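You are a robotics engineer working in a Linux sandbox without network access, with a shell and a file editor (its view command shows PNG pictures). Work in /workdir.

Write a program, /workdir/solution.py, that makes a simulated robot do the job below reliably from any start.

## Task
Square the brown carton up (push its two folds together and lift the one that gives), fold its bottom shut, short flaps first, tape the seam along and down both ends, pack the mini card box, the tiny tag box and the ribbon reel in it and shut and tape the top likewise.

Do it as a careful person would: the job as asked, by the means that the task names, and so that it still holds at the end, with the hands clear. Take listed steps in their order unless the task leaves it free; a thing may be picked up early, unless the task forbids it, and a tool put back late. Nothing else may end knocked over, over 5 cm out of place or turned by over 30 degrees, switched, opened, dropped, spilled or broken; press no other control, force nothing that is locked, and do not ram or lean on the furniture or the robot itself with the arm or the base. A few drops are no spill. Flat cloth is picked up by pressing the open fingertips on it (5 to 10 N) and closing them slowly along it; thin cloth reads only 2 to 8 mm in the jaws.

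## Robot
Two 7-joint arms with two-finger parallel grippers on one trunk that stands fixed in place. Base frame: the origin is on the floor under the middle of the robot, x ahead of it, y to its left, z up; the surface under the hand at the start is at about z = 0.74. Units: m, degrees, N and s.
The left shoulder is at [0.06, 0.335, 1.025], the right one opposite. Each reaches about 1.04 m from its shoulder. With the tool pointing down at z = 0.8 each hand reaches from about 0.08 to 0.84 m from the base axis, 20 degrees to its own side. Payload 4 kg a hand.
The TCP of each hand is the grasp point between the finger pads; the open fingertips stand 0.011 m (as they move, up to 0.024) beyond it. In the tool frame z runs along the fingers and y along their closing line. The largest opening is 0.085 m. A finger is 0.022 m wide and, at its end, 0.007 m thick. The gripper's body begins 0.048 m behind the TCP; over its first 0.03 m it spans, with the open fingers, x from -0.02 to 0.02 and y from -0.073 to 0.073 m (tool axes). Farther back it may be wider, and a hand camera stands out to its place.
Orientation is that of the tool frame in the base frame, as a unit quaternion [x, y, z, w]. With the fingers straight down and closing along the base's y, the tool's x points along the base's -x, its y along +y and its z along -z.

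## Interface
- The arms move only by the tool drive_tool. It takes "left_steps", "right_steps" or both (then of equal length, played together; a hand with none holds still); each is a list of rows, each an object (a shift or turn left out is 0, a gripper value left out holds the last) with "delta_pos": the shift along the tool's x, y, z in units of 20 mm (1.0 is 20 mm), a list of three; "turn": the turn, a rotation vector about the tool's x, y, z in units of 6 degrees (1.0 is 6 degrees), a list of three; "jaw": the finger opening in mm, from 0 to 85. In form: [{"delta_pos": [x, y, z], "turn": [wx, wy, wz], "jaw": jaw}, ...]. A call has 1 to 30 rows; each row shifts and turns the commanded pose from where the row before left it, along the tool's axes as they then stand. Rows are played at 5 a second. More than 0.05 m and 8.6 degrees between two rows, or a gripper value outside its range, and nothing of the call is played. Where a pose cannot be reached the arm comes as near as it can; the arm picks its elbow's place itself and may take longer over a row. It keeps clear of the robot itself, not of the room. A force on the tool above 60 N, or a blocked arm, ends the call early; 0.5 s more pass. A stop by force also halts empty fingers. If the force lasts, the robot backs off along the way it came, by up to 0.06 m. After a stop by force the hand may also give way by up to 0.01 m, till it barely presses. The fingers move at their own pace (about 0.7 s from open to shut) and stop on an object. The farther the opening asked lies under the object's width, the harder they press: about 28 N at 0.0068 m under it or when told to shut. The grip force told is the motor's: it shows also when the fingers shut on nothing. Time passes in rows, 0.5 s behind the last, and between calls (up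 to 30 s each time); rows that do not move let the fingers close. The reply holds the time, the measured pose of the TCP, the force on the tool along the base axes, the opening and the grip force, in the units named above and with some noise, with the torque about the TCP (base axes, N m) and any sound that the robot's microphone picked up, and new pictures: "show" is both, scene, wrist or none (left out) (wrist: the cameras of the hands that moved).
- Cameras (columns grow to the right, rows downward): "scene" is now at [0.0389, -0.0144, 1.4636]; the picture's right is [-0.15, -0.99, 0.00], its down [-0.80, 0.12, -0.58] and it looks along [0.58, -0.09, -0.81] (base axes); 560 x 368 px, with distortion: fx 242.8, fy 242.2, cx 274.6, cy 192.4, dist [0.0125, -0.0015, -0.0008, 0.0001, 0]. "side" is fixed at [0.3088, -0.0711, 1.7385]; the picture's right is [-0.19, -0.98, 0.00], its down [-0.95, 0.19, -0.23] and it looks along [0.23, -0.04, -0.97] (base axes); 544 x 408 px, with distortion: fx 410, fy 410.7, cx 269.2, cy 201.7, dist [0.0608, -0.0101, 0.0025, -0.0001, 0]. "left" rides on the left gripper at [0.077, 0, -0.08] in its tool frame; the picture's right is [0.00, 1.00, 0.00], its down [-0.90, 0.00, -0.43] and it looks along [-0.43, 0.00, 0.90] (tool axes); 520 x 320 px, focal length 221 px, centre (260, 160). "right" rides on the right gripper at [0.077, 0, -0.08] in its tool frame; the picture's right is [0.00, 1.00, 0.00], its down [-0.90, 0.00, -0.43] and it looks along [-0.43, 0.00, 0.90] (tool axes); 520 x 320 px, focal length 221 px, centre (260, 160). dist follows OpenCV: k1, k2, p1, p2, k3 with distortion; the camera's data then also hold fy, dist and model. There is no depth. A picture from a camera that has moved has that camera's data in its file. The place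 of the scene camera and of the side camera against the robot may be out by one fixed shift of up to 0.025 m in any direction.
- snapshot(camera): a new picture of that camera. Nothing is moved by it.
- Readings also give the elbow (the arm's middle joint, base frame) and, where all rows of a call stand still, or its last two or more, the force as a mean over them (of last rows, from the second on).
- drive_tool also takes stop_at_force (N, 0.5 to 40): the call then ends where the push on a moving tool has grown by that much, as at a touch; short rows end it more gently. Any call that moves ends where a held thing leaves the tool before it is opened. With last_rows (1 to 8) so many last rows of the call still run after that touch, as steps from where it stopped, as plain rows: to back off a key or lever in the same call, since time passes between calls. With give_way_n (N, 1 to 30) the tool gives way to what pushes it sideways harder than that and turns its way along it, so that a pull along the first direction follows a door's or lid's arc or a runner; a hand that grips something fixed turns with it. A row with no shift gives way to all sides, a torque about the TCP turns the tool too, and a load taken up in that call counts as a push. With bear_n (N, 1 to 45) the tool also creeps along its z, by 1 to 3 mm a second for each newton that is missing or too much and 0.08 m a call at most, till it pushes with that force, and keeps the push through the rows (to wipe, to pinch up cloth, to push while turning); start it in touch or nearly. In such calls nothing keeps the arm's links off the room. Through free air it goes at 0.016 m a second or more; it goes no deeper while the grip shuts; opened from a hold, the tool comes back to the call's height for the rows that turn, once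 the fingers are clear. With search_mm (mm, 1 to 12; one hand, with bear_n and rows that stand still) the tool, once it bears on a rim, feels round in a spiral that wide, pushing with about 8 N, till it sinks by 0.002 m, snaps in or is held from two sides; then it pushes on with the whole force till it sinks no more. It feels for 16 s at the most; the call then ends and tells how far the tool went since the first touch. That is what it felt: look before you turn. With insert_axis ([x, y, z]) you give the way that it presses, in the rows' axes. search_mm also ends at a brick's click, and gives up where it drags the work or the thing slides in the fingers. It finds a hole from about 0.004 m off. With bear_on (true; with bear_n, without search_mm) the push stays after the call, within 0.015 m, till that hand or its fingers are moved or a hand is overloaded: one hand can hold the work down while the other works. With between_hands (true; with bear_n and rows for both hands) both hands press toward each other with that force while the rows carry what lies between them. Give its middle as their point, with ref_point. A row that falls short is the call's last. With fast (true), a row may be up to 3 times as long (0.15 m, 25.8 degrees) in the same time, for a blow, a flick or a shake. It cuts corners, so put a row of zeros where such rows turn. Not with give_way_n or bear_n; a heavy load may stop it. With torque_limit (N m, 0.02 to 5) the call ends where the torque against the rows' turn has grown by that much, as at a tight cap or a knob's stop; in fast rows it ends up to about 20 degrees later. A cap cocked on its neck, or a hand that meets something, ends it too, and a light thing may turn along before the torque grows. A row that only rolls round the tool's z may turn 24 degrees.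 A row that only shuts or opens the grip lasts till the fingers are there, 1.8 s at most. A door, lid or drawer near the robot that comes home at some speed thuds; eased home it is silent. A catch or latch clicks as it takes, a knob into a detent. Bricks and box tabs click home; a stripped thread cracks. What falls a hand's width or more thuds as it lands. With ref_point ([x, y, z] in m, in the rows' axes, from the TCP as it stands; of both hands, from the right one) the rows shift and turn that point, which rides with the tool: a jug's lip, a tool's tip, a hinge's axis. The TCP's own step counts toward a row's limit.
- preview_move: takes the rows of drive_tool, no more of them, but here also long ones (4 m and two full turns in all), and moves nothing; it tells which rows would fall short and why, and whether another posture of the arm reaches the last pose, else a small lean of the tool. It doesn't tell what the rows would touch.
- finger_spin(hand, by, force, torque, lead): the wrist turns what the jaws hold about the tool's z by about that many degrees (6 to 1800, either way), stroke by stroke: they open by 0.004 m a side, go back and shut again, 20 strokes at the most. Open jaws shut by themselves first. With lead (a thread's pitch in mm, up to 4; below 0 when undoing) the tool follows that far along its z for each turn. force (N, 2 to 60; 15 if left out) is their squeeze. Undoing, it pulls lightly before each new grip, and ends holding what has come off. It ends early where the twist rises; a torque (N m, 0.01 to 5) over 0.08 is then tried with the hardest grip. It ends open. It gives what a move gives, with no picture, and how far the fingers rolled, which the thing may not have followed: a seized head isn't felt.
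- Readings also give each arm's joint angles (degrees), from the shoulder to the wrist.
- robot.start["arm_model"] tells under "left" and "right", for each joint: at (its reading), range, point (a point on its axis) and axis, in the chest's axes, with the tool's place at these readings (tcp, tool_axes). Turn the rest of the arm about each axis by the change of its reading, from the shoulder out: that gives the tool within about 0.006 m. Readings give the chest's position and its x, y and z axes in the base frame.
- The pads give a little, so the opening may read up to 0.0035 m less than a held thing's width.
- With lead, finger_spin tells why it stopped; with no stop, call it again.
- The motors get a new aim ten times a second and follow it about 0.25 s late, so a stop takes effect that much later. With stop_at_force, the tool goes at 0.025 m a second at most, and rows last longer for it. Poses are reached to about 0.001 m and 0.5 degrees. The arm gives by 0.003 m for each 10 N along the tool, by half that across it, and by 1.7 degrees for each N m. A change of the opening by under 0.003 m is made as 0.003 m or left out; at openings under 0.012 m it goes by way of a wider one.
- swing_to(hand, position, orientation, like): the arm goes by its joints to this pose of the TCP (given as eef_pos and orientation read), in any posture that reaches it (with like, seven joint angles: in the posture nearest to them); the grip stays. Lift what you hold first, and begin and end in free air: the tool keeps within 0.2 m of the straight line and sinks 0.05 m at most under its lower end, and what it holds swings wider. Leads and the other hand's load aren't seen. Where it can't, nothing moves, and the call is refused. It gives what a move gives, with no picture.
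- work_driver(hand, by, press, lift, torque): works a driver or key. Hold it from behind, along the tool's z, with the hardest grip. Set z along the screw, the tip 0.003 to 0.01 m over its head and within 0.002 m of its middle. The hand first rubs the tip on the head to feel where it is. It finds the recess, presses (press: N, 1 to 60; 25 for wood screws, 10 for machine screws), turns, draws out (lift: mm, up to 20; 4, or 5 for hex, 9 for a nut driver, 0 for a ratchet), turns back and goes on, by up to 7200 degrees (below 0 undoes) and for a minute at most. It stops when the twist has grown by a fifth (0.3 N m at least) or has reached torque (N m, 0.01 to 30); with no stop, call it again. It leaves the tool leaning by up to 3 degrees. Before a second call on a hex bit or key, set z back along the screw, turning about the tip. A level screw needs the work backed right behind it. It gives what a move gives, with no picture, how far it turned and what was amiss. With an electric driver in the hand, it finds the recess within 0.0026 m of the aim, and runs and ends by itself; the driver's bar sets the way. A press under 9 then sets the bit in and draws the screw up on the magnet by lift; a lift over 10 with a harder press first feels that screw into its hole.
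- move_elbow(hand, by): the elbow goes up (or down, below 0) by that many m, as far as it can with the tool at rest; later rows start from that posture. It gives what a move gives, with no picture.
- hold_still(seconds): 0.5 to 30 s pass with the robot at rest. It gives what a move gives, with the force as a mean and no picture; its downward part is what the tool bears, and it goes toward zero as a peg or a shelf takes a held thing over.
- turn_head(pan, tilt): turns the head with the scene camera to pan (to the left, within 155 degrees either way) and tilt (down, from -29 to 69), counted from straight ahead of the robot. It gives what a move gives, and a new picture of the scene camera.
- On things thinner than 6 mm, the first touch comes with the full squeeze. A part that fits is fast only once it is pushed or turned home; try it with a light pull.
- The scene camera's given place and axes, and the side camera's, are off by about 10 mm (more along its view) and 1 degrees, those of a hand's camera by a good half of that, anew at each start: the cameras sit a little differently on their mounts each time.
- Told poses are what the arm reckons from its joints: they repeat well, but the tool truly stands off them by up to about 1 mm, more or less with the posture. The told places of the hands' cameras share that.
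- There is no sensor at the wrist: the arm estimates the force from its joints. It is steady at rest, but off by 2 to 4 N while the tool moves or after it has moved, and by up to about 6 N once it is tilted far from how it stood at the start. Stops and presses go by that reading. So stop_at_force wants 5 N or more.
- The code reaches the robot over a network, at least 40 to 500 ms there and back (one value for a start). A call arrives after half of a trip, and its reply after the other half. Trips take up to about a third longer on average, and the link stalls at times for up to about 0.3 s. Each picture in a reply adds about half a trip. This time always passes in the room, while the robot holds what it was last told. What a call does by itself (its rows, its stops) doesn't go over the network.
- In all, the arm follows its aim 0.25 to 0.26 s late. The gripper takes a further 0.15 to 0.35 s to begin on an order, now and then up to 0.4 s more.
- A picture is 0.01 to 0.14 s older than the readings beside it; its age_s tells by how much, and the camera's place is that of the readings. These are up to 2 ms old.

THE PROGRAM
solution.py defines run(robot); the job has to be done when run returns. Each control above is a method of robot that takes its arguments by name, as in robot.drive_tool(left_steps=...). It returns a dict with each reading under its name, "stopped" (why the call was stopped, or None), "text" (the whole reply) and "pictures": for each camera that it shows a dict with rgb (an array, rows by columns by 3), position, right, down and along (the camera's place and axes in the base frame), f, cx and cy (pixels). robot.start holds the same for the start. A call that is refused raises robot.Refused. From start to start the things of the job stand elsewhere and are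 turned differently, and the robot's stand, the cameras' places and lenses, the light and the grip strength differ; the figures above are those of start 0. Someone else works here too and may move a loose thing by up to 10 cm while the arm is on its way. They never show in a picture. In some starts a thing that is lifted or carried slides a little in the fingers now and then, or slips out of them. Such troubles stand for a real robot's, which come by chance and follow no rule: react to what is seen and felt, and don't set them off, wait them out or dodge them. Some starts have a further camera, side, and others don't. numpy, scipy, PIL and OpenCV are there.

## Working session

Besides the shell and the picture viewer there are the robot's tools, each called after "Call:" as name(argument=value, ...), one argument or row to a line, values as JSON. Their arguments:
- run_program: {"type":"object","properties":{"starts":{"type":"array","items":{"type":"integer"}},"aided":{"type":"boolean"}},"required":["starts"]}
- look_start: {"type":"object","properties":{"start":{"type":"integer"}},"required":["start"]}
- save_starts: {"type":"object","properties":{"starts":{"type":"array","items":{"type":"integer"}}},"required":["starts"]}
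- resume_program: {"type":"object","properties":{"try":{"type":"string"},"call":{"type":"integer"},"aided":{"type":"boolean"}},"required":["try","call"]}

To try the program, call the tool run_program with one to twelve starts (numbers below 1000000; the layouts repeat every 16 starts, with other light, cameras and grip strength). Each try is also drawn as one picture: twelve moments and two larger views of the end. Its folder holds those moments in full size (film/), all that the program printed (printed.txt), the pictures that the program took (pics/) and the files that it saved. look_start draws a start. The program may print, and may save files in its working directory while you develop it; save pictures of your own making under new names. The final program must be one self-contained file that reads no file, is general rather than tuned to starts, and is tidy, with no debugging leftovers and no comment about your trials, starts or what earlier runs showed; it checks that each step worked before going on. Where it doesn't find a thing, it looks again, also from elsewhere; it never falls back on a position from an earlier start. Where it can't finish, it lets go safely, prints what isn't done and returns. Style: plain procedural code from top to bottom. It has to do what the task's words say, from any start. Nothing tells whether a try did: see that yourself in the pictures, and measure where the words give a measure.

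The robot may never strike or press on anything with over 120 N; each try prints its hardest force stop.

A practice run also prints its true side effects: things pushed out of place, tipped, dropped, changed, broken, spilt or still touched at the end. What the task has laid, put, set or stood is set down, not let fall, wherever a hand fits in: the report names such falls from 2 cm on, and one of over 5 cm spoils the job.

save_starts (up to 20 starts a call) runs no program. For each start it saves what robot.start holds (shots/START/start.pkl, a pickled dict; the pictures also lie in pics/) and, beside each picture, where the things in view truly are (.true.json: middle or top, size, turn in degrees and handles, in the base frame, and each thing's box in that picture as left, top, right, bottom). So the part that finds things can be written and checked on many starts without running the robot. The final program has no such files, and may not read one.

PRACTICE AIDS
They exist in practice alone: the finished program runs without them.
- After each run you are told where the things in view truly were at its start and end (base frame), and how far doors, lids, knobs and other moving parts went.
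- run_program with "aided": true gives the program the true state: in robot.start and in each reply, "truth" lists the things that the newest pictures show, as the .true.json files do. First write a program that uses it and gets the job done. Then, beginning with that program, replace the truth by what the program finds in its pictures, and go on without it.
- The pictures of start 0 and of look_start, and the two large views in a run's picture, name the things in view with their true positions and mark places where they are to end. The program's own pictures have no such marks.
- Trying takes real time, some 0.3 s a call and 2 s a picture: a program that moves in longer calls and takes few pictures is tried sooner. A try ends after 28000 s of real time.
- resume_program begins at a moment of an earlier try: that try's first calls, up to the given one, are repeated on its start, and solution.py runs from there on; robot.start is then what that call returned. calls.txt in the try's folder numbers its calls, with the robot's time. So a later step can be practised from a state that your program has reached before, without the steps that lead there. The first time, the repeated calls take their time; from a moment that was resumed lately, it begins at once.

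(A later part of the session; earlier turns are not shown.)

View /workdir/tmp/w.png

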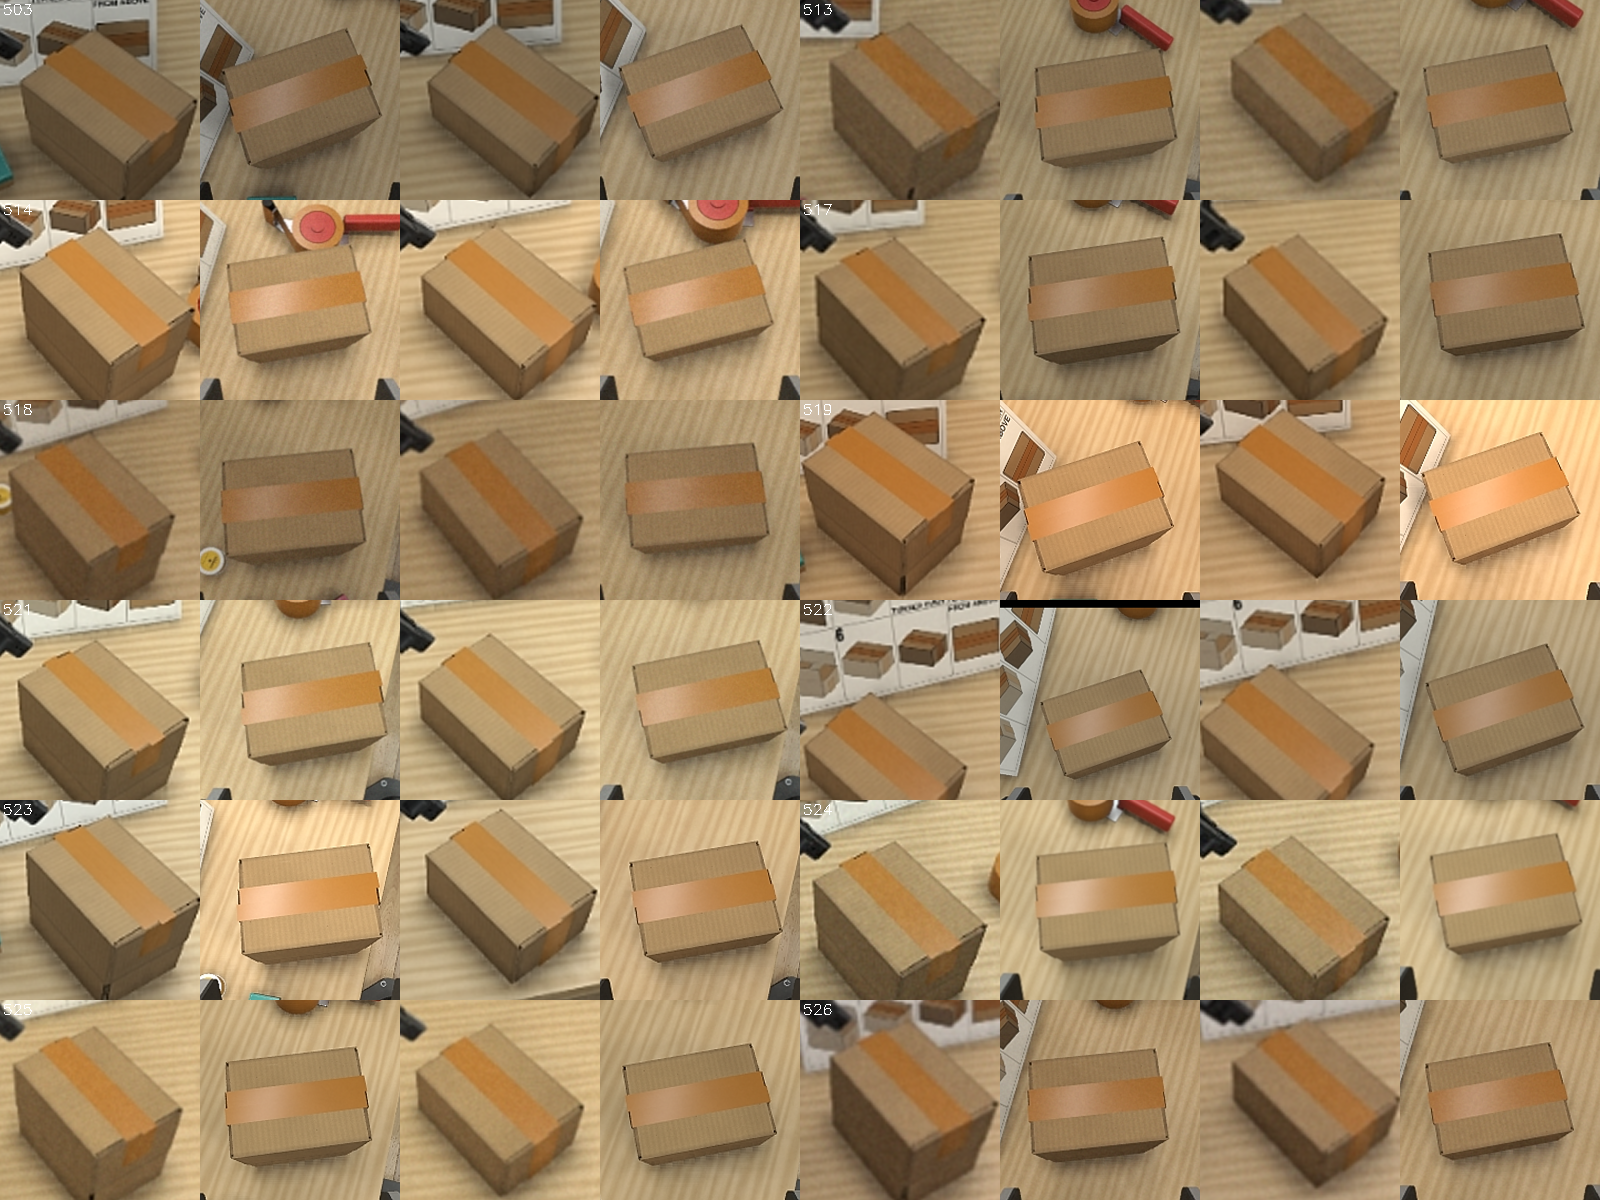

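```bash
cd /workdir && cat runs/064_start522/printed.txt | head -20; echo ---; cat runs/064_start518/printed.txt | head; echo ---; cat runs/064_start503/printed.txt | head; echo ---; ls runs/064_start522/pics | grep png | sed -n 215,330p | tr '\n' ' '; echo; ls runs/064_start518; grep -n -i "block" runs/064_start518/calls.txt | head; head -5 runs/064_start518/calls.txt
```

```text
tape_seam: the tape gun has slipped out of the fingers
return_gun: the tape gun has slipped out of the fingers
---
pack: stopped in row 15 (left hand): the arm was blocked (hand on something outside); the commanded pose is now the measured one
---
---

calls.txt
film
film.png
pics
printed.txt
solution.py
1 1.2 s drive_tool
2 6.9 s swing_to
3 7.8 s drive_tool
4 8.9 s drive_tool
5 18.8 s swing_to
```

View /workdir/runs/064_start522/film.png

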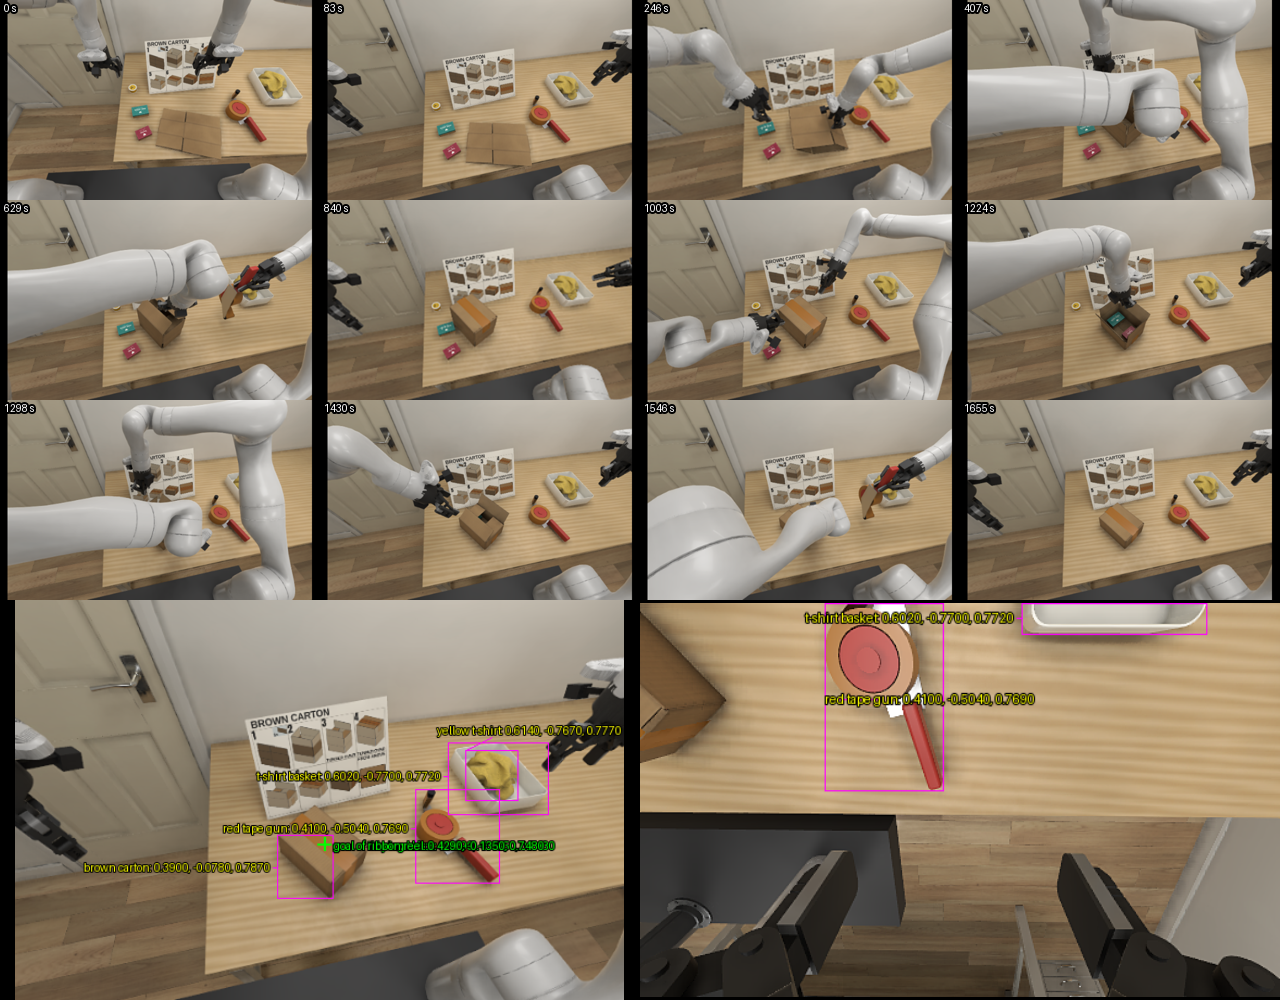

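```bash
cd /workdir && ls runs/064_start522/film; ls runs/064_start522/pics | grep png | tr '\n' ' ' | cut -c1-2500; echo; ls runs/064_start518/film; ls runs/064_start518/pics | grep png | tr '\n' ' ' | cut -c1-2500; echo; grep -n "def pack" -A95 p3_job.py | head -190
```

```text
00_0s.png
01_83s.png
02_246s.png
03_407s.png
04_629s.png
05_840s.png
06_1003s.png
07_1224s.png
08_1298s.png
09_1430s.png
10_1546s.png
11_1655s.png
000_left.png 000_right.png 000_scene.png 000_side.png 007_scene.png 011_left.png 014_left.png 017_left.png 023_right.png 029_right.png 034_right.png 039_scene.png 043_scene.png 045_left.png 049_scene.png 050_left.png 051_right.png 062_scene.png 063_left.png 066_left.png 070_scene.png 071_left.png 072_right.png 111_scene.png 112_left.png 114_left.png 118_scene.png 119_left.png 120_right.png 131_scene.png 132_left.png 134_scene.png 135_right.png 146_scene.png 147_left.png 150_scene.png 151_right.png 152_left.png 162_scene.png 163_left.png 167_scene.png 168_left.png 169_right.png 182_scene.png 183_left.png 187_scene.png 188_left.png 189_right.png 200_scene.png 201_left.png 203_right.png 205_right.png 215_right.png 218_scene.png 219_left.png 221_scene.png 222_left.png 224_right.png 239_right.png 256_scene.png 257_left.png 260_right.png 263_scene.png 265_right.png 279_right.png 282_scene.png 284_right.png 303_right.png 305_right.png 316_scene.png 317_left.png 319_right.png 321_right.png 337_right.png 340_scene.png 341_left.png 344_scene.png 345_left.png 346_right.png 356_scene.png 357_left.png 363_scene.png 364_left.png 365_right.png 379_scene.png 380_left.png 383_scene.png 384_left.png 385_right.png 394_scene.png 395_left.png 397_left.png 404_left.png 407_left.png 415_scene.png 416_left.png 427_scene.png 428_left.png 430_left.png 432_left.png 439_scene.png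 440_left.png 450_scene.png 451_left.png 453_scene.png 454_left.png 463_left.png 465_left.png 472_scene.png 473_left.png 484_scene.png 485_left.png 488_scene.png 489_right.png 490_left.png 497_scene.png 498_left.png 506_scene.png 507_left.png 508_right.png 524_scene.png 525_left.png 529_scene.png 530_left.png 531_right.png 543_scene.png 544_left.png 546_right.png 548_right.png 557_right.png 559_scene.png 560_left.png 562_scene.png 563_left.png 565_right.png 578_right.png 597_right.png 602_scene.png 603_left.png 

00_0s.png
01_102s.png
02_157s.png
03_355s.png
04_581s.png
05_729s.png
06_901s.png
07_1018s.png
08_1149s.png
09_1353s.png
10_1407s.png
11_1523s.png
000_left.png 000_right.png 000_scene.png 000_side.png 009_scene.png 012_left.png 015_left.png 020_left.png 024_right.png 027_right.png 032_right.png 037_scene.png 043_scene.png 044_left.png 045_right.png 058_scene.png 059_left.png 067_scene.png 068_left.png 069_right.png 107_scene.png 108_left.png 110_left.png 114_scene.png 115_left.png 116_right.png 132_scene.png 133_left.png 135_scene.png 136_right.png 144_scene.png 145_left.png 148_scene.png 149_right.png 150_left.png 160_scene.png 161_left.png 165_scene.png 166_left.png 167_right.png 180_scene.png 181_left.png 185_scene.png 186_left.png 187_right.png 200_scene.png 201_left.png 203_right.png 207_right.png 216_right.png 219_scene.png 220_left.png 222_scene.png 223_left.png 225_right.png 239_right.png 258_right.png 263_scene.png 264_left.png 267_scene.png 268_left.png 269_right.png 286_scene.png 287_left.png 293_scene.png 294_left.png 295_right.png 306_scene.png 307_left.png 309_left.png 311_left.png 318_scene.png 319_left.png 328_scene.png 329_left.png 331_left.png 333_left.png 340_scene.png 341_left.png 350_scene.png 351_left.png 353_scene.png 354_left.png 361_left.png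 366_scene.png 367_left.png 369_scene.png 370_left.png 377_left.png 380_left.png 388_scene.png 389_left.png 398_scene.png 399_left.png 402_scene.png 403_right.png 404_left.png 413_scene.png 414_left.png 418_scene.png 419_left.png 420_right.png 432_scene.png 433_left.png 438_scene.png 439_left.png 440_right.png 452_scene.png 453_left.png 455_right.png 457_right.png 465_right.png 469_scene.png 470_left.png 472_scene.png 473_left.png 475_right.png 488_right.png 508_right.png 513_scene.png 514_left.png 

830:def pack(box, name, end):
831-    """Picks a thing up and sets it down in the carton: at its near end (1), its far end (-1) or the middle (0)."""
832-    box, width = kept_in_place(box, 2), ITEMS[name][1]
833-
834-    def inside(z, x=1.0):
835-        rim, along, across = box_frame(box)
836-        tilt = 25 * abs(end)
837-        axes = about(across, -end * 25) @ hand_axes(across, -across, GRASP_LEAN)
838-        floor = TABLE + 2 * CARD + grasp_height(name) * cos(tilt) + width / 2 * sin(tilt)
839-        return at_height(rim + end * x * (0.0705 - width / 2) * along + 0.005 * across, floor + z), axes
840-
841-    if end == 0:
842-        make_room(box)
843-    pick_up(name, box)
844-    beside = shifted(inside(0.185, 0), -0.15 * box_frame(box)[2])
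845-    reach("left", [beside, inside(0.185, 0), inside(0.185, 0.7), inside(0)], height=beside[0][2])
846-    move("left", inside(0.185, 0), inside(0.185, 0.7), step=0.03)
847-    box = glance(box, "left")
848-    move("left", inside(0.14, 0.7))
849-    move("left", inside(0.06, 0.7), inside(0.03), inside(0.002), step=0.008, feel=8)
850-    low = aimed("left")
851-    if low[0][2] > inside(0.036)[0][2]:
852-        move("left", inside(0.2, 0.7), step=0.02)
853-        raise Trouble(f"the {name} met something on its way into the carton")
854-    let_go("left", 1000 * width + (14 if end else 8))
855-    move("left", shifted(low, -0.035 * low[1][:, 2]), step=0.008)
856-    move("left", inside(0.08, 0.6), inside(0.2, 0.6), step=0.02)
857-    return box
858-
859-
860-# ---------------------------------------------------------------- the job
861-
862-def withdraw():
863-    """Takes both hands up and off the work, and puts back what they hold."""
864-    if "right" in state["loads"]:
865-        lift_gun_off(state["box"])
866-    for hand in ("right", "left"):
867-        position, axes = state["aim"][hand] = measured(hand)
868-        back = position - 0.03 * axes[:, 2] * (hand not in state["loads"])
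869-        if position[2] < SWING_HEIGHT - 0.05:
870-            move(hand, (back, axes), (at_height(back, min(back[2] + 0.2, SWING_HEIGHT)), axes), step=0.015, loosely=True)
871-    if "right" in state["loads"]:
872-        put_gun_back()
873-    if "left" in state["loads"]:
874-        set_back()
875-
876-
877-def persist(step, done, *details):
878-    """Does a step till a look at the carton shows that it is done; after any trouble the hands first withdraw."""
879-    troubled = False
880-    for _ in range(ATTEMPTS):
881-        try:
882-            if troubled:
883-                withdraw()
884-                find_box(state["box"])
885-                troubled = False
886-            if done(state["box"]) or done(find_box(step(state["box"], *details))):
887-                return
888-            raise Trouble("the look after it shows it undone")
889-        except (Trouble, state["robot"].Refused) as trouble:
890-            print(f"{step.__name__}: {trouble}")
891-            troubled = True
892-    raise Trouble(f"{step.__name__} failed {ATTEMPTS} times")
893-
894-
895-def square_carton():
896-    for pan, tilt in ((-12, 54), (-12, 54), (-22, 58), (-4, 50)):
897-        try:
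898-            survey(pan, tilt)
899-            break
900-        except (Trouble, state["robot"].Refused) as trouble:
901-            print(f"survey: {trouble}")
902-            withdraw()
903-    else:
904-        raise Trouble("the things on the table can't be made out")
905-    persist(square, lambda box: box["angle"] > 80)
906-    persist(stand_up, lambda box: box["stand"] == "inverted")
907-
908-
909-def shut_and_tape():
910-    persist(put_in_place, in_place)
911-    persist(fold_flaps, lambda box: min(box["flaps"][2:]) >= 45)
912-    persist(tape_seam, lambda box: box["taped"])
913-    persist(return_gun, lambda box: "gun home" not in state)
914-
915-
916:def pack_things():
917-    persist(turn_over, lambda box: box["stand"] == "upright")
918-    persist(spread_long_flaps, lambda box: max(box["flaps"][2:]) < -12)
919-    for name, end in zip(ITEMS, (-1, 1, 0)):
920-        persist(pack, lambda box: name in state["handled"] and name in box["contents"], name, end)
921-        del state["things"][name]
922-
923-
924-def run(robot):
925-    state.clear()
926-    state.update(robot=robot, readings=dict(robot.start), sounds="", loads={}, things={}, handled=set())
927-    load_arms(robot.start)
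928-    state["aim"] = {hand: measured(hand) for hand in HANDS}
929-    to_do = {"square the carton up": square_carton, "shut and tape its bottom": shut_and_tape,
930-             "pack the three things": pack_things, "shut and tape its top": shut_and_tape}
931-    try:
932-        for name, job in list(to_do.items()):
933-            job()
934-            del to_do[name]
935-    except Exception as trouble:
936-        print(f"Given up: {trouble}. Not done: {', '.join(to_do)}.")
937-    for _ in range(ATTEMPTS):
938-        try:
939-            withdraw()
940-            for hand in HANDS:
941-                park(hand)
942-            return
943-        except (Trouble, robot.Refused) as trouble:
944-            print(f"Clearing the hands: {trouble}")
```

View /workdir/runs/064_start518/film.png

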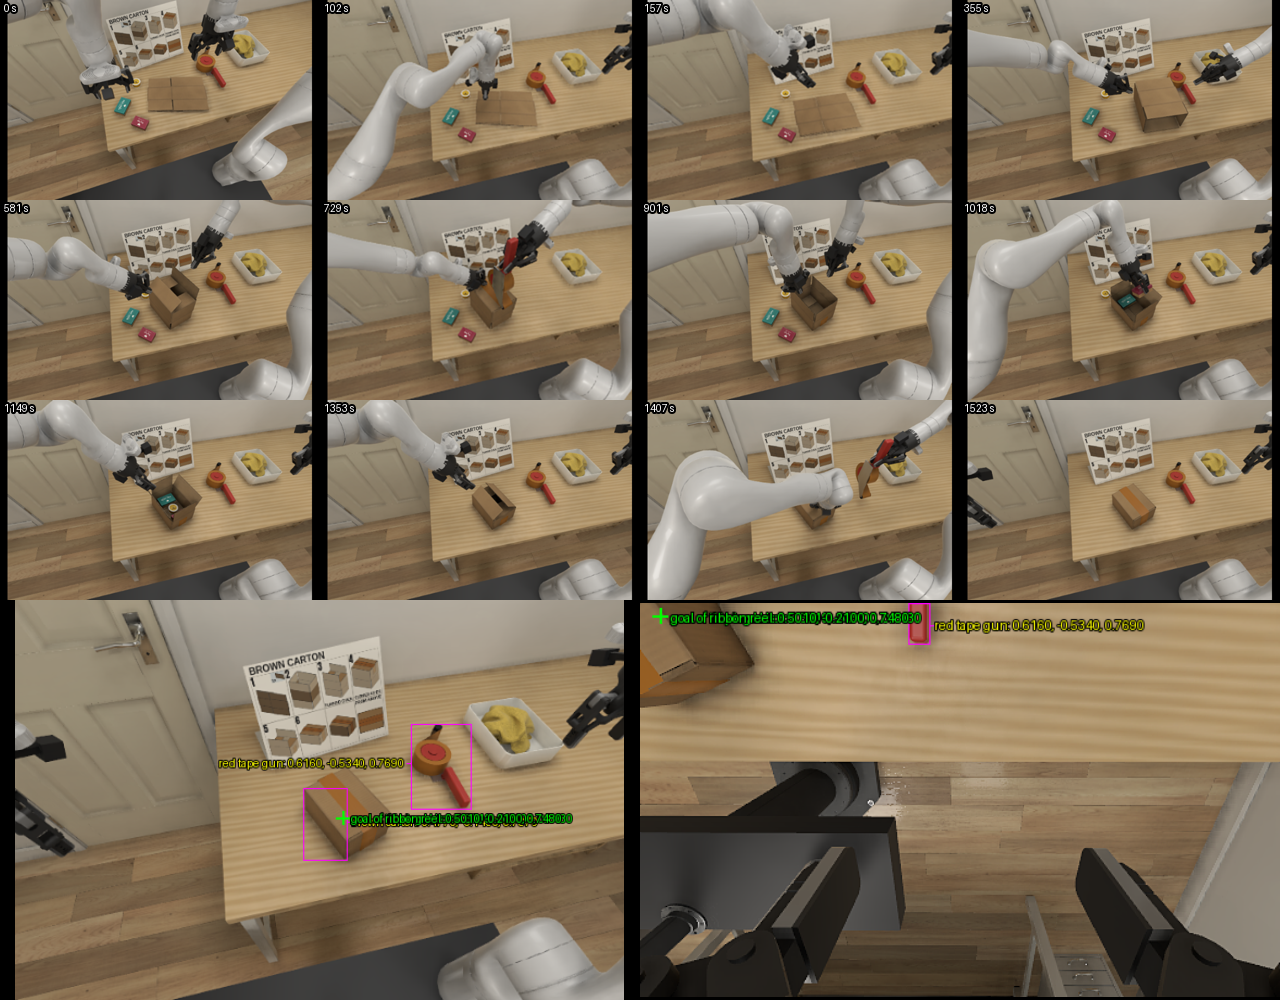

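```bash
cd /workdir && sed -n 350,392p runs/064_start518/calls.txt; grep -n "^def pick_up" -B70 -A50 p3_job.py | sed -n 1,140p; python3 - <<'E'
import cv2,numpy as np
fs=['runs/064_start518/pics/%s.png'%n for n in ['353_scene','361_left','366_scene','367_left','377_left','380_left']]+['runs/064_start522/pics/%s.png'%n for n in ['256_scene','340_scene','341_left']]
ims=[cv2.resize(cv2.imread(f),(520,330)) for f in fs]
for im,f in zip(ims,fs): cv2.putText(im,f[14:17]+' '+f.split('/')[-1],(4,16),0,.55,(0,0,255),2)
cv2.imwrite('tmp/w2.png',np.vstack([np.hstack(ims[i:i+3]) for i in (0,3,6)]))
E
```

```text
350 1121.5 s drive_tool
351 1124.1 s drive_tool
352 1125.0 s drive_tool
353 1126.9 s drive_tool
354 1127.2 s snapshot
355 1128.4 s snapshot
356 1131.7 s drive_tool
357 1138.0 s drive_tool
358 1139.3 s drive_tool
359 1140.5 s hold_still
360 1142.2 s drive_tool
361 1144.8 s drive_tool
362 1146.2 s drive_tool
363 1148.5 s drive_tool
364 1148.7 s snapshot
365 1150.1 s snapshot
366 1157.9 s drive_tool
367 1162.1 s drive_tool
368 1162.3 s snapshot
369 1163.5 s snapshot
370 1164.7 s snapshot
371 1168.3 s drive_tool
372 1173.8 s drive_tool
373 1194.5 s hold_still
374 1198.7 s drive_tool
375 1201.1 s drive_tool
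376 1206.2 s swing_to
377 1207.1 s drive_tool
378 1211.3 s drive_tool
379 1211.5 s snapshot
380 1212.6 s snapshot
381 1221.1 s drive_tool
382 1227.2 s swing_to
383 1228.8 s drive_tool
384 1229.0 s snapshot
385 1230.1 s snapshot
386 1231.2 s snapshot
387 1235.2 s drive_tool
388 1236.9 s drive_tool
389 1242.1 s drive_tool
390 1243.2 s drive_tool
391 1264.0 s hold_still
392 1265.7 s drive_tool
717-    best, azimuth = max((worth(item["yaw"] + turn), item["yaw"] + turn) for turn in turns)
718-    return grasp(azimuth) if best > -50 else None
719-
720-
721-def awkwardness(item, place, box):
722-    """How badly a place near its own suits a thing: for the way there, and for the left hand to get at it."""
723-    span = np.linalg.norm((place - shoulder("left"))[:2])
724-    crowding = [lack(off_carton(box, [(*spot[:2], 0)]), 0.12) + lack(clearance(spot, 0, 0, 0, loose_things(item["name"])), 0.06)
725-                for spot in np.linspace(place, item["centre"], 3, endpoint=False)]
726-    return np.mean(crowding) + 3 * lack(table_room(place), 0.06) + lack(span, 0.42) + lack(0.6, span)
727-
728-
729-def move_aside(item, box, options):
730-    """Of some options (way, place), takes the one that leaves a thing best placed and brings the hand to its start.
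731-
732-    Returns that way, or None where none has room.
733-    """
734-    roomy = [(awkwardness(item, place, box), way, place) for way, place in options
735-             if cramping(way, box) == 0 and off_carton(box, [(*place[:2], 0.04)]) > 0 and table_room(place) > 0.03]
736-    best = first_in_reach("left", roomy)
737-    if best:
738-        _, way, item["centre"] = best
739-        reach("left", way)
740-        return way
741-
742-
743-def push_reel(item, box):
744-    """Pushes the reel along with the sides of the fingertips; tells whether there was room."""
745-    _, width, height = ITEMS[REEL]
746-    top, outward = at_height(item["centre"], TABLE + height - 0.014), at_height(item["centre"] - shoulder("left"), 0)
747-
748-    def option(direction):
749-        fingers = hand_axes(direction * np.sign(direction @ outward), -unit(outward), 28)
750-        stations = ((-0.012, 0.06), (-0.012, 0), (0.08, 0), (0.07, 0.01), (0.06, 0.07))
751-        return ([touching(top + (moved - width / 2 - 0.011) * direction + lift * UP, UP, fingers, 22) for moved, lift in stations],
752-                item["centre"] + 0.08 * direction)
753-
754-    way = move_aside(item, box, [option(heading(angle)) for angle in range(0, 360, 30)])
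755-    if way:
756-        move("left", way[1], step=0.008, feel=10)
757-        move("left", *way[2:], step=0.008)
758-    return bool(way)
759-
760-
761-def lay_flat(item, box):
762-    """Takes a thing on edge by its faces and leans it till it sinks over, lid up; tells whether there was room."""
763-    (middle, axes), thickness = thing_pose(item), ITEMS[item["name"]][2]
764-    face, height, opening = unit(at_height(axes[:, 2], 0)), 2 * (middle[2] - TABLE), 1000 * thickness + 20
765-
766-    def option(camera_side, turn):
767-        grasp = at_height(middle, TABLE + height - 0.004), hand_axes(camera_side, -camera_side, GRASP_LEAN), opening
768-        back = yawed(turn) @ -face
769-        foot = at_height(middle, TABLE) + thickness / 2 * back
770-        turned = [(grasp[0] + 0.003 * UP, yawed(turn * share) @ grasp[1]) for share in (0, 0.5, 1)]
771-        leaned = [(foot + 0.003 * UP + tilt @ (grasp[0] - foot), tilt @ turned[-1][1])
772-                  for tilt in (about(np.cross(UP, back), lean) for lean in (15, 30, 45))]
773-        away = shifted(leaned[-1], -0.07 * leaned[-1][1][:, 2])
774-        return [shifted(grasp, 0.07 * UP), grasp, *turned, *leaned, away], at_height(foot + height / 2 * back, 0)
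775-
776-    way = move_aside(item, box, [option(side * np.cross(UP, face), turn) for side in (1, -1) for turn in range(-180, 181, 45)])
777-    if way:
778-        grip("left", item["name"], way[1], 1000 * thickness, 5)
779-        try:
780-            move("left", *way[2:-1], step=0.008, turn=5)
781-        finally:
782-            let_go("left", opening)
783-        move("left", way[-1], step=0.008)
784-    return bool(way)
785-
786-
787:def pick_up(name, box):
788-    for _ in range(5):
789-        item = find_thing(name)
790-        grasp = state["taken"] = lies_flat(item) and grasp_for(item, box)
791-        if grasp:
792-            break
793-        state["handled"].add(name)
794-        helped = (name == REEL and push_reel(item, box)) if lies_flat(item) else lay_flat(item, box)
795-        if not helped:
796-            places = [item["centre"] + 0.09 * heading(angle) for angle in range(0, 360, 20)]
797-            drag("left", item, min(places, key=lambda place: awkwardness(item, place, box)), box)
798-    else:
799-        raise Trouble(f"the {name} can't be taken where it lies")
800-    reach("left", [shifted(grasp, 0.05 * UP), grasp])
801-    look_again(item, "left")
802-    grip("left", name, grasp, 1000 * ITEMS[name][1], 5)
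803-    move("left", shifted(grasp[:2], 0.05 * UP), step=0.015)
804-
805-
806-def set_back():
807-    """Sets the thing in the left hand down where it was taken from."""
808-    grasp = state["taken"]
809-    reach("left", [shifted(grasp[:2], 0.06 * UP), grasp[:2]])
810-    move("left", grasp[:2], step=0.008, feel=8)
811-    let_go("left", grasp[2])
812-    move("left", shifted(grasp, 0.06 * UP))
813-
814-
815-def make_room(box):
816-    """Opens the fingers between the two boxes, which slides them to the ends of the carton."""
817-    rim, _, across = box_frame(box)
818-
819-    def pose(z, opening):
820-        return at_height(rim + 0.005 * across, TABLE + 0.046 + z), hand_axes(across, -across, GRASP_LEAN), opening
821-
822-    approach(box, {"left": [pose(0.19, 15), pose(0, 15)]})
823-    move("left", pose(0.05, 15), step=0.02)
824-    if not move("left", pose(0, 15), step=0.008, feel=8):
825-        move("left", *[pose(0, opening) for opening in (30, 45, 55, 63)])
826-        set_jaws("left", 40)
827-    move("left", pose(0.19, 40), step=0.025)
828-
829-
830-def pack(box, name, end):
831-    """Picks a thing up and sets it down in the carton: at its near end (1), its far end (-1) or the middle (0)."""
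832-    box, width = kept_in_place(box, 2), ITEMS[name][1]
833-
834-    def inside(z, x=1.0):
835-        rim, along, across = box_frame(box)
836-        tilt = 25 * abs(end)
837-        axes = about(across, -end * 25) @ hand_axes(across, -across, GRASP_LEAN)
```

View /workdir/tmp/w2.png

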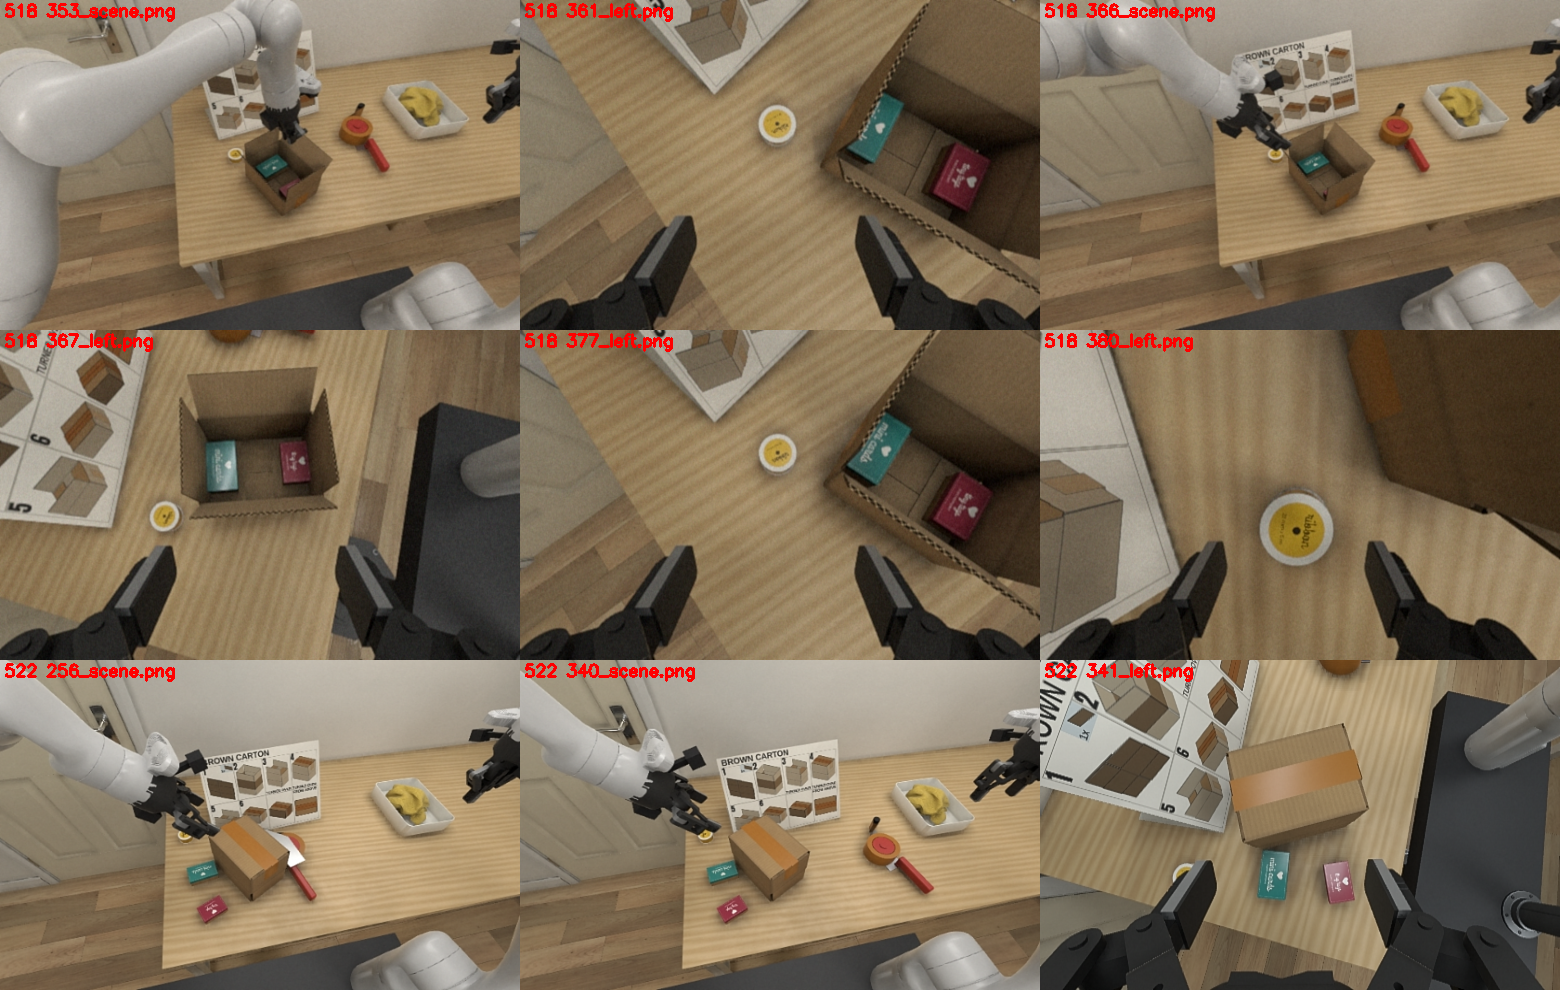

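```bash
cd /workdir && cat runs/064_start518/pics/361_left.json; echo; sed -n 322,352p runs/064_start518/calls.txt; cat mk.sh mkt.sh; cat devlog.py | head -60
```

```text
{"position": [0.5617, -0.0311, 1.0664], "right": [-0.5952, -0.8036, 0.0001], "down": [-0.7984, 0.5913, -0.1137], "along": [0.0913, -0.0677, -0.9935], "f": 220.9, "cx": 260.0, "cy": 160.0, "age_s": 0.042}
322 1055.1 s drive_tool
323 1058.0 s drive_tool
324 1059.4 s drive_tool
325 1061.7 s drive_tool
326 1065.0 s drive_tool
327 1065.3 s snapshot
328 1070.9 s drive_tool
329 1074.8 s drive_tool
330 1076.2 s drive_tool
331 1079.1 s drive_tool
332 1079.3 s snapshot
333 1080.4 s snapshot
334 1086.9 s drive_tool
335 1087.3 s snapshot
336 1088.5 s snapshot
337 1092.5 s drive_tool
338 1095.2 s drive_tool
339 1097.9 s drive_tool
340 1099.3 s drive_tool
341 1101.7 s drive_tool
342 1105.1 s drive_tool
343 1105.3 s snapshot
344 1111.9 s drive_tool
345 1112.8 s drive_tool
346 1113.0 s snapshot
347 1116.6 s drive_tool
348 1118.6 s drive_tool
349 1119.8 s hold_still
350 1121.5 s drive_tool
351 1124.1 s drive_tool
352 1125.0 s drive_tool
#!/bin/bash
# usage: mk.sh file...  -> concatenates into solution.py
cat "$@" > /workdir/solution.py
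#!/bin/bash
cd /workdir; ./mk.sh p1_move.py p2a.py p2b.py p3_job.py devlog.py devtest.py
python3 - <<'E'
s=open('solution.py').read(); L=s.split('\n')
M={1: 'gun_pose(far, -0.005, -6)', 2: 'hold(0.03), beside', 3: 'gun_pose(off_wall + 0.007', 4: 'ROLLER_RADIUS), z, tilt)'}
D={k:[i+1 for i,l in enumerate(L) if m in l][0] for k,m in M.items()}; print(D)
open('solution.py','w').write(s+'LINES = %r\n'%D)
E


# ================= dev: logging
import sys, pickle, time, traceback
np.set_printoptions(precision=4, suppress=True, linewidth=200)
_log = open('log.txt', 'w'); TRUTH = {}; DUMP = []
_print = print
def print(*a):
    if not str(a[0]).startswith(('>>', ' #')): _print(*a); a = ('>> !!! #%d' % state.get('calls', 0), *a)
    _log.write(' '.join(str(x) for x in a) + '\n'); _log.flush()
def _where():
    f = sys._getframe(2); names = []
    while f:
        if f.f_code.co_name in globals() and f.f_code.co_name not in ('go', 'move', 'move_both', 'run', '_run', 'shut_and_tape', 'note', 'persist', 'approach', 'square_carton', 'pack_things', 'fold_flaps', 'tape_seam', 'square'): names.append('%s:%d' % (f.f_code.co_name, f.f_lineno))
        f = f.f_back
    return '.'.join(n.split(':')[0] for n in names[:0:-1]) + '.' + (names[0] if names else '')
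_note = note
def note(reply):
    for t in reply.get('truth') or []: TRUTH[t['name']] = t
    state['calls'] = state.get('calls', 0) + 1
    return _note(reply)
_go = go
def go(ways, **kw):
    try: return _go(ways, **kw)
    finally:
        r = state['readings']
        for h, w in ways.items():
            p, R = measured(h)
            print(' #%d t%.0f' % (state['calls'], r['time']), _where(), h[0], p.round(3), 'e', ((p - w[-1][0]) * 1000).round().astype(int), '%.1f' % angle_between(R, w[-1][1]), 'F', reading(h, 'force').round().astype(int), 'T', reading(h, 'ft_torque').round(1), 'g%.1f' % gap(h), 'q', reading(h, 'joint angles').round().astype(int))
        if r['stopped']: print('>> STOPPED', r['stopped'])
        for l in r['text'].split('\n'):
            if 'short' in l or 'sound' in l or 'heard' in l: print(' # TEXT', l[:300])
_swing = swing
def swing(hand, pose, posture):
    _swing(hand, pose, posture); print(' #%d swing' % state['calls'], _where(), hand, posture.round(), reading(hand, 'joint angles').round())
def dump(tag, pics, **extra):
    with open('dump.pkl', 'ab') as f:
        pickle.dump({'tag': tag, 'call': state['calls'], 'pics': {c: {**{k: v for k, v in p.items() if k != 'rgb'}, 'png': cv2.imencode('.png', np.asarray(p['rgb']))[1].tobytes()} for c, p in pics.items()},
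        'truth': dict(TRUTH), 'hands': {h: (*measured(h), gap(h)) for h in HANDS}, 'joints': {h: reading(h, 'joint angles') for h in HANDS}, 'where': _where(), **extra}, f)
PICS = {}
def snapshot(camera):
    r = state['robot'].snapshot(camera=camera); state['calls'] += 1
    for t in r.get('truth') or []: TRUTH[t['name']] = t; SEEN.append(t)
    PICS[camera] = r['pictures'][camera]; return PICS[camera]
SEEN = []
def flush(tag, **extra):
    dump(tag, dict(PICS), **extra); PICS.clear()
def save_state(): pickle.dump({k: v for k, v in state.items() if k not in ('robot', 'readings')}, open('state_%d.pkl' % state['calls'], 'wb'))
def true_box(box):
    c = dict(TRUTH['brown carton']); i = TRUTH['brown carton inside']
    if box.get('stand', 'lying') == 'lying' and abs(i['top'][2] - .811) < .002:
        c.update(yaw=i['yaw'], centre=vec(*i['top']) + .04 * heading(i['yaw'] + 90) - .069 * UP)
    X = heading(c['yaw']); Y = np.cross(UP, X)
    d = vec(*TRUTH['brown carton inside']['top']) - c['centre']
    roll = wrapped(np.degrees(np.arctan2(d @ UP, d @ Y) - np.arctan2(0.069, -0.04)))
    for t in SEEN[-60:]:
        if t['name'][13:] in ('left wall', 'right wall'): state['th'] = t['now']
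        if t['name'][13:] == 'back wall': state['th'] = 180 - t['now']
    th = state.get('th', 2)
    centre = c['centre'] + yawed(c['yaw']) @ about((1, 0, 0), roll) @ vec(0.0675 * cos(th), 0, 0.00175 + 0.0675 * sin(th))
```

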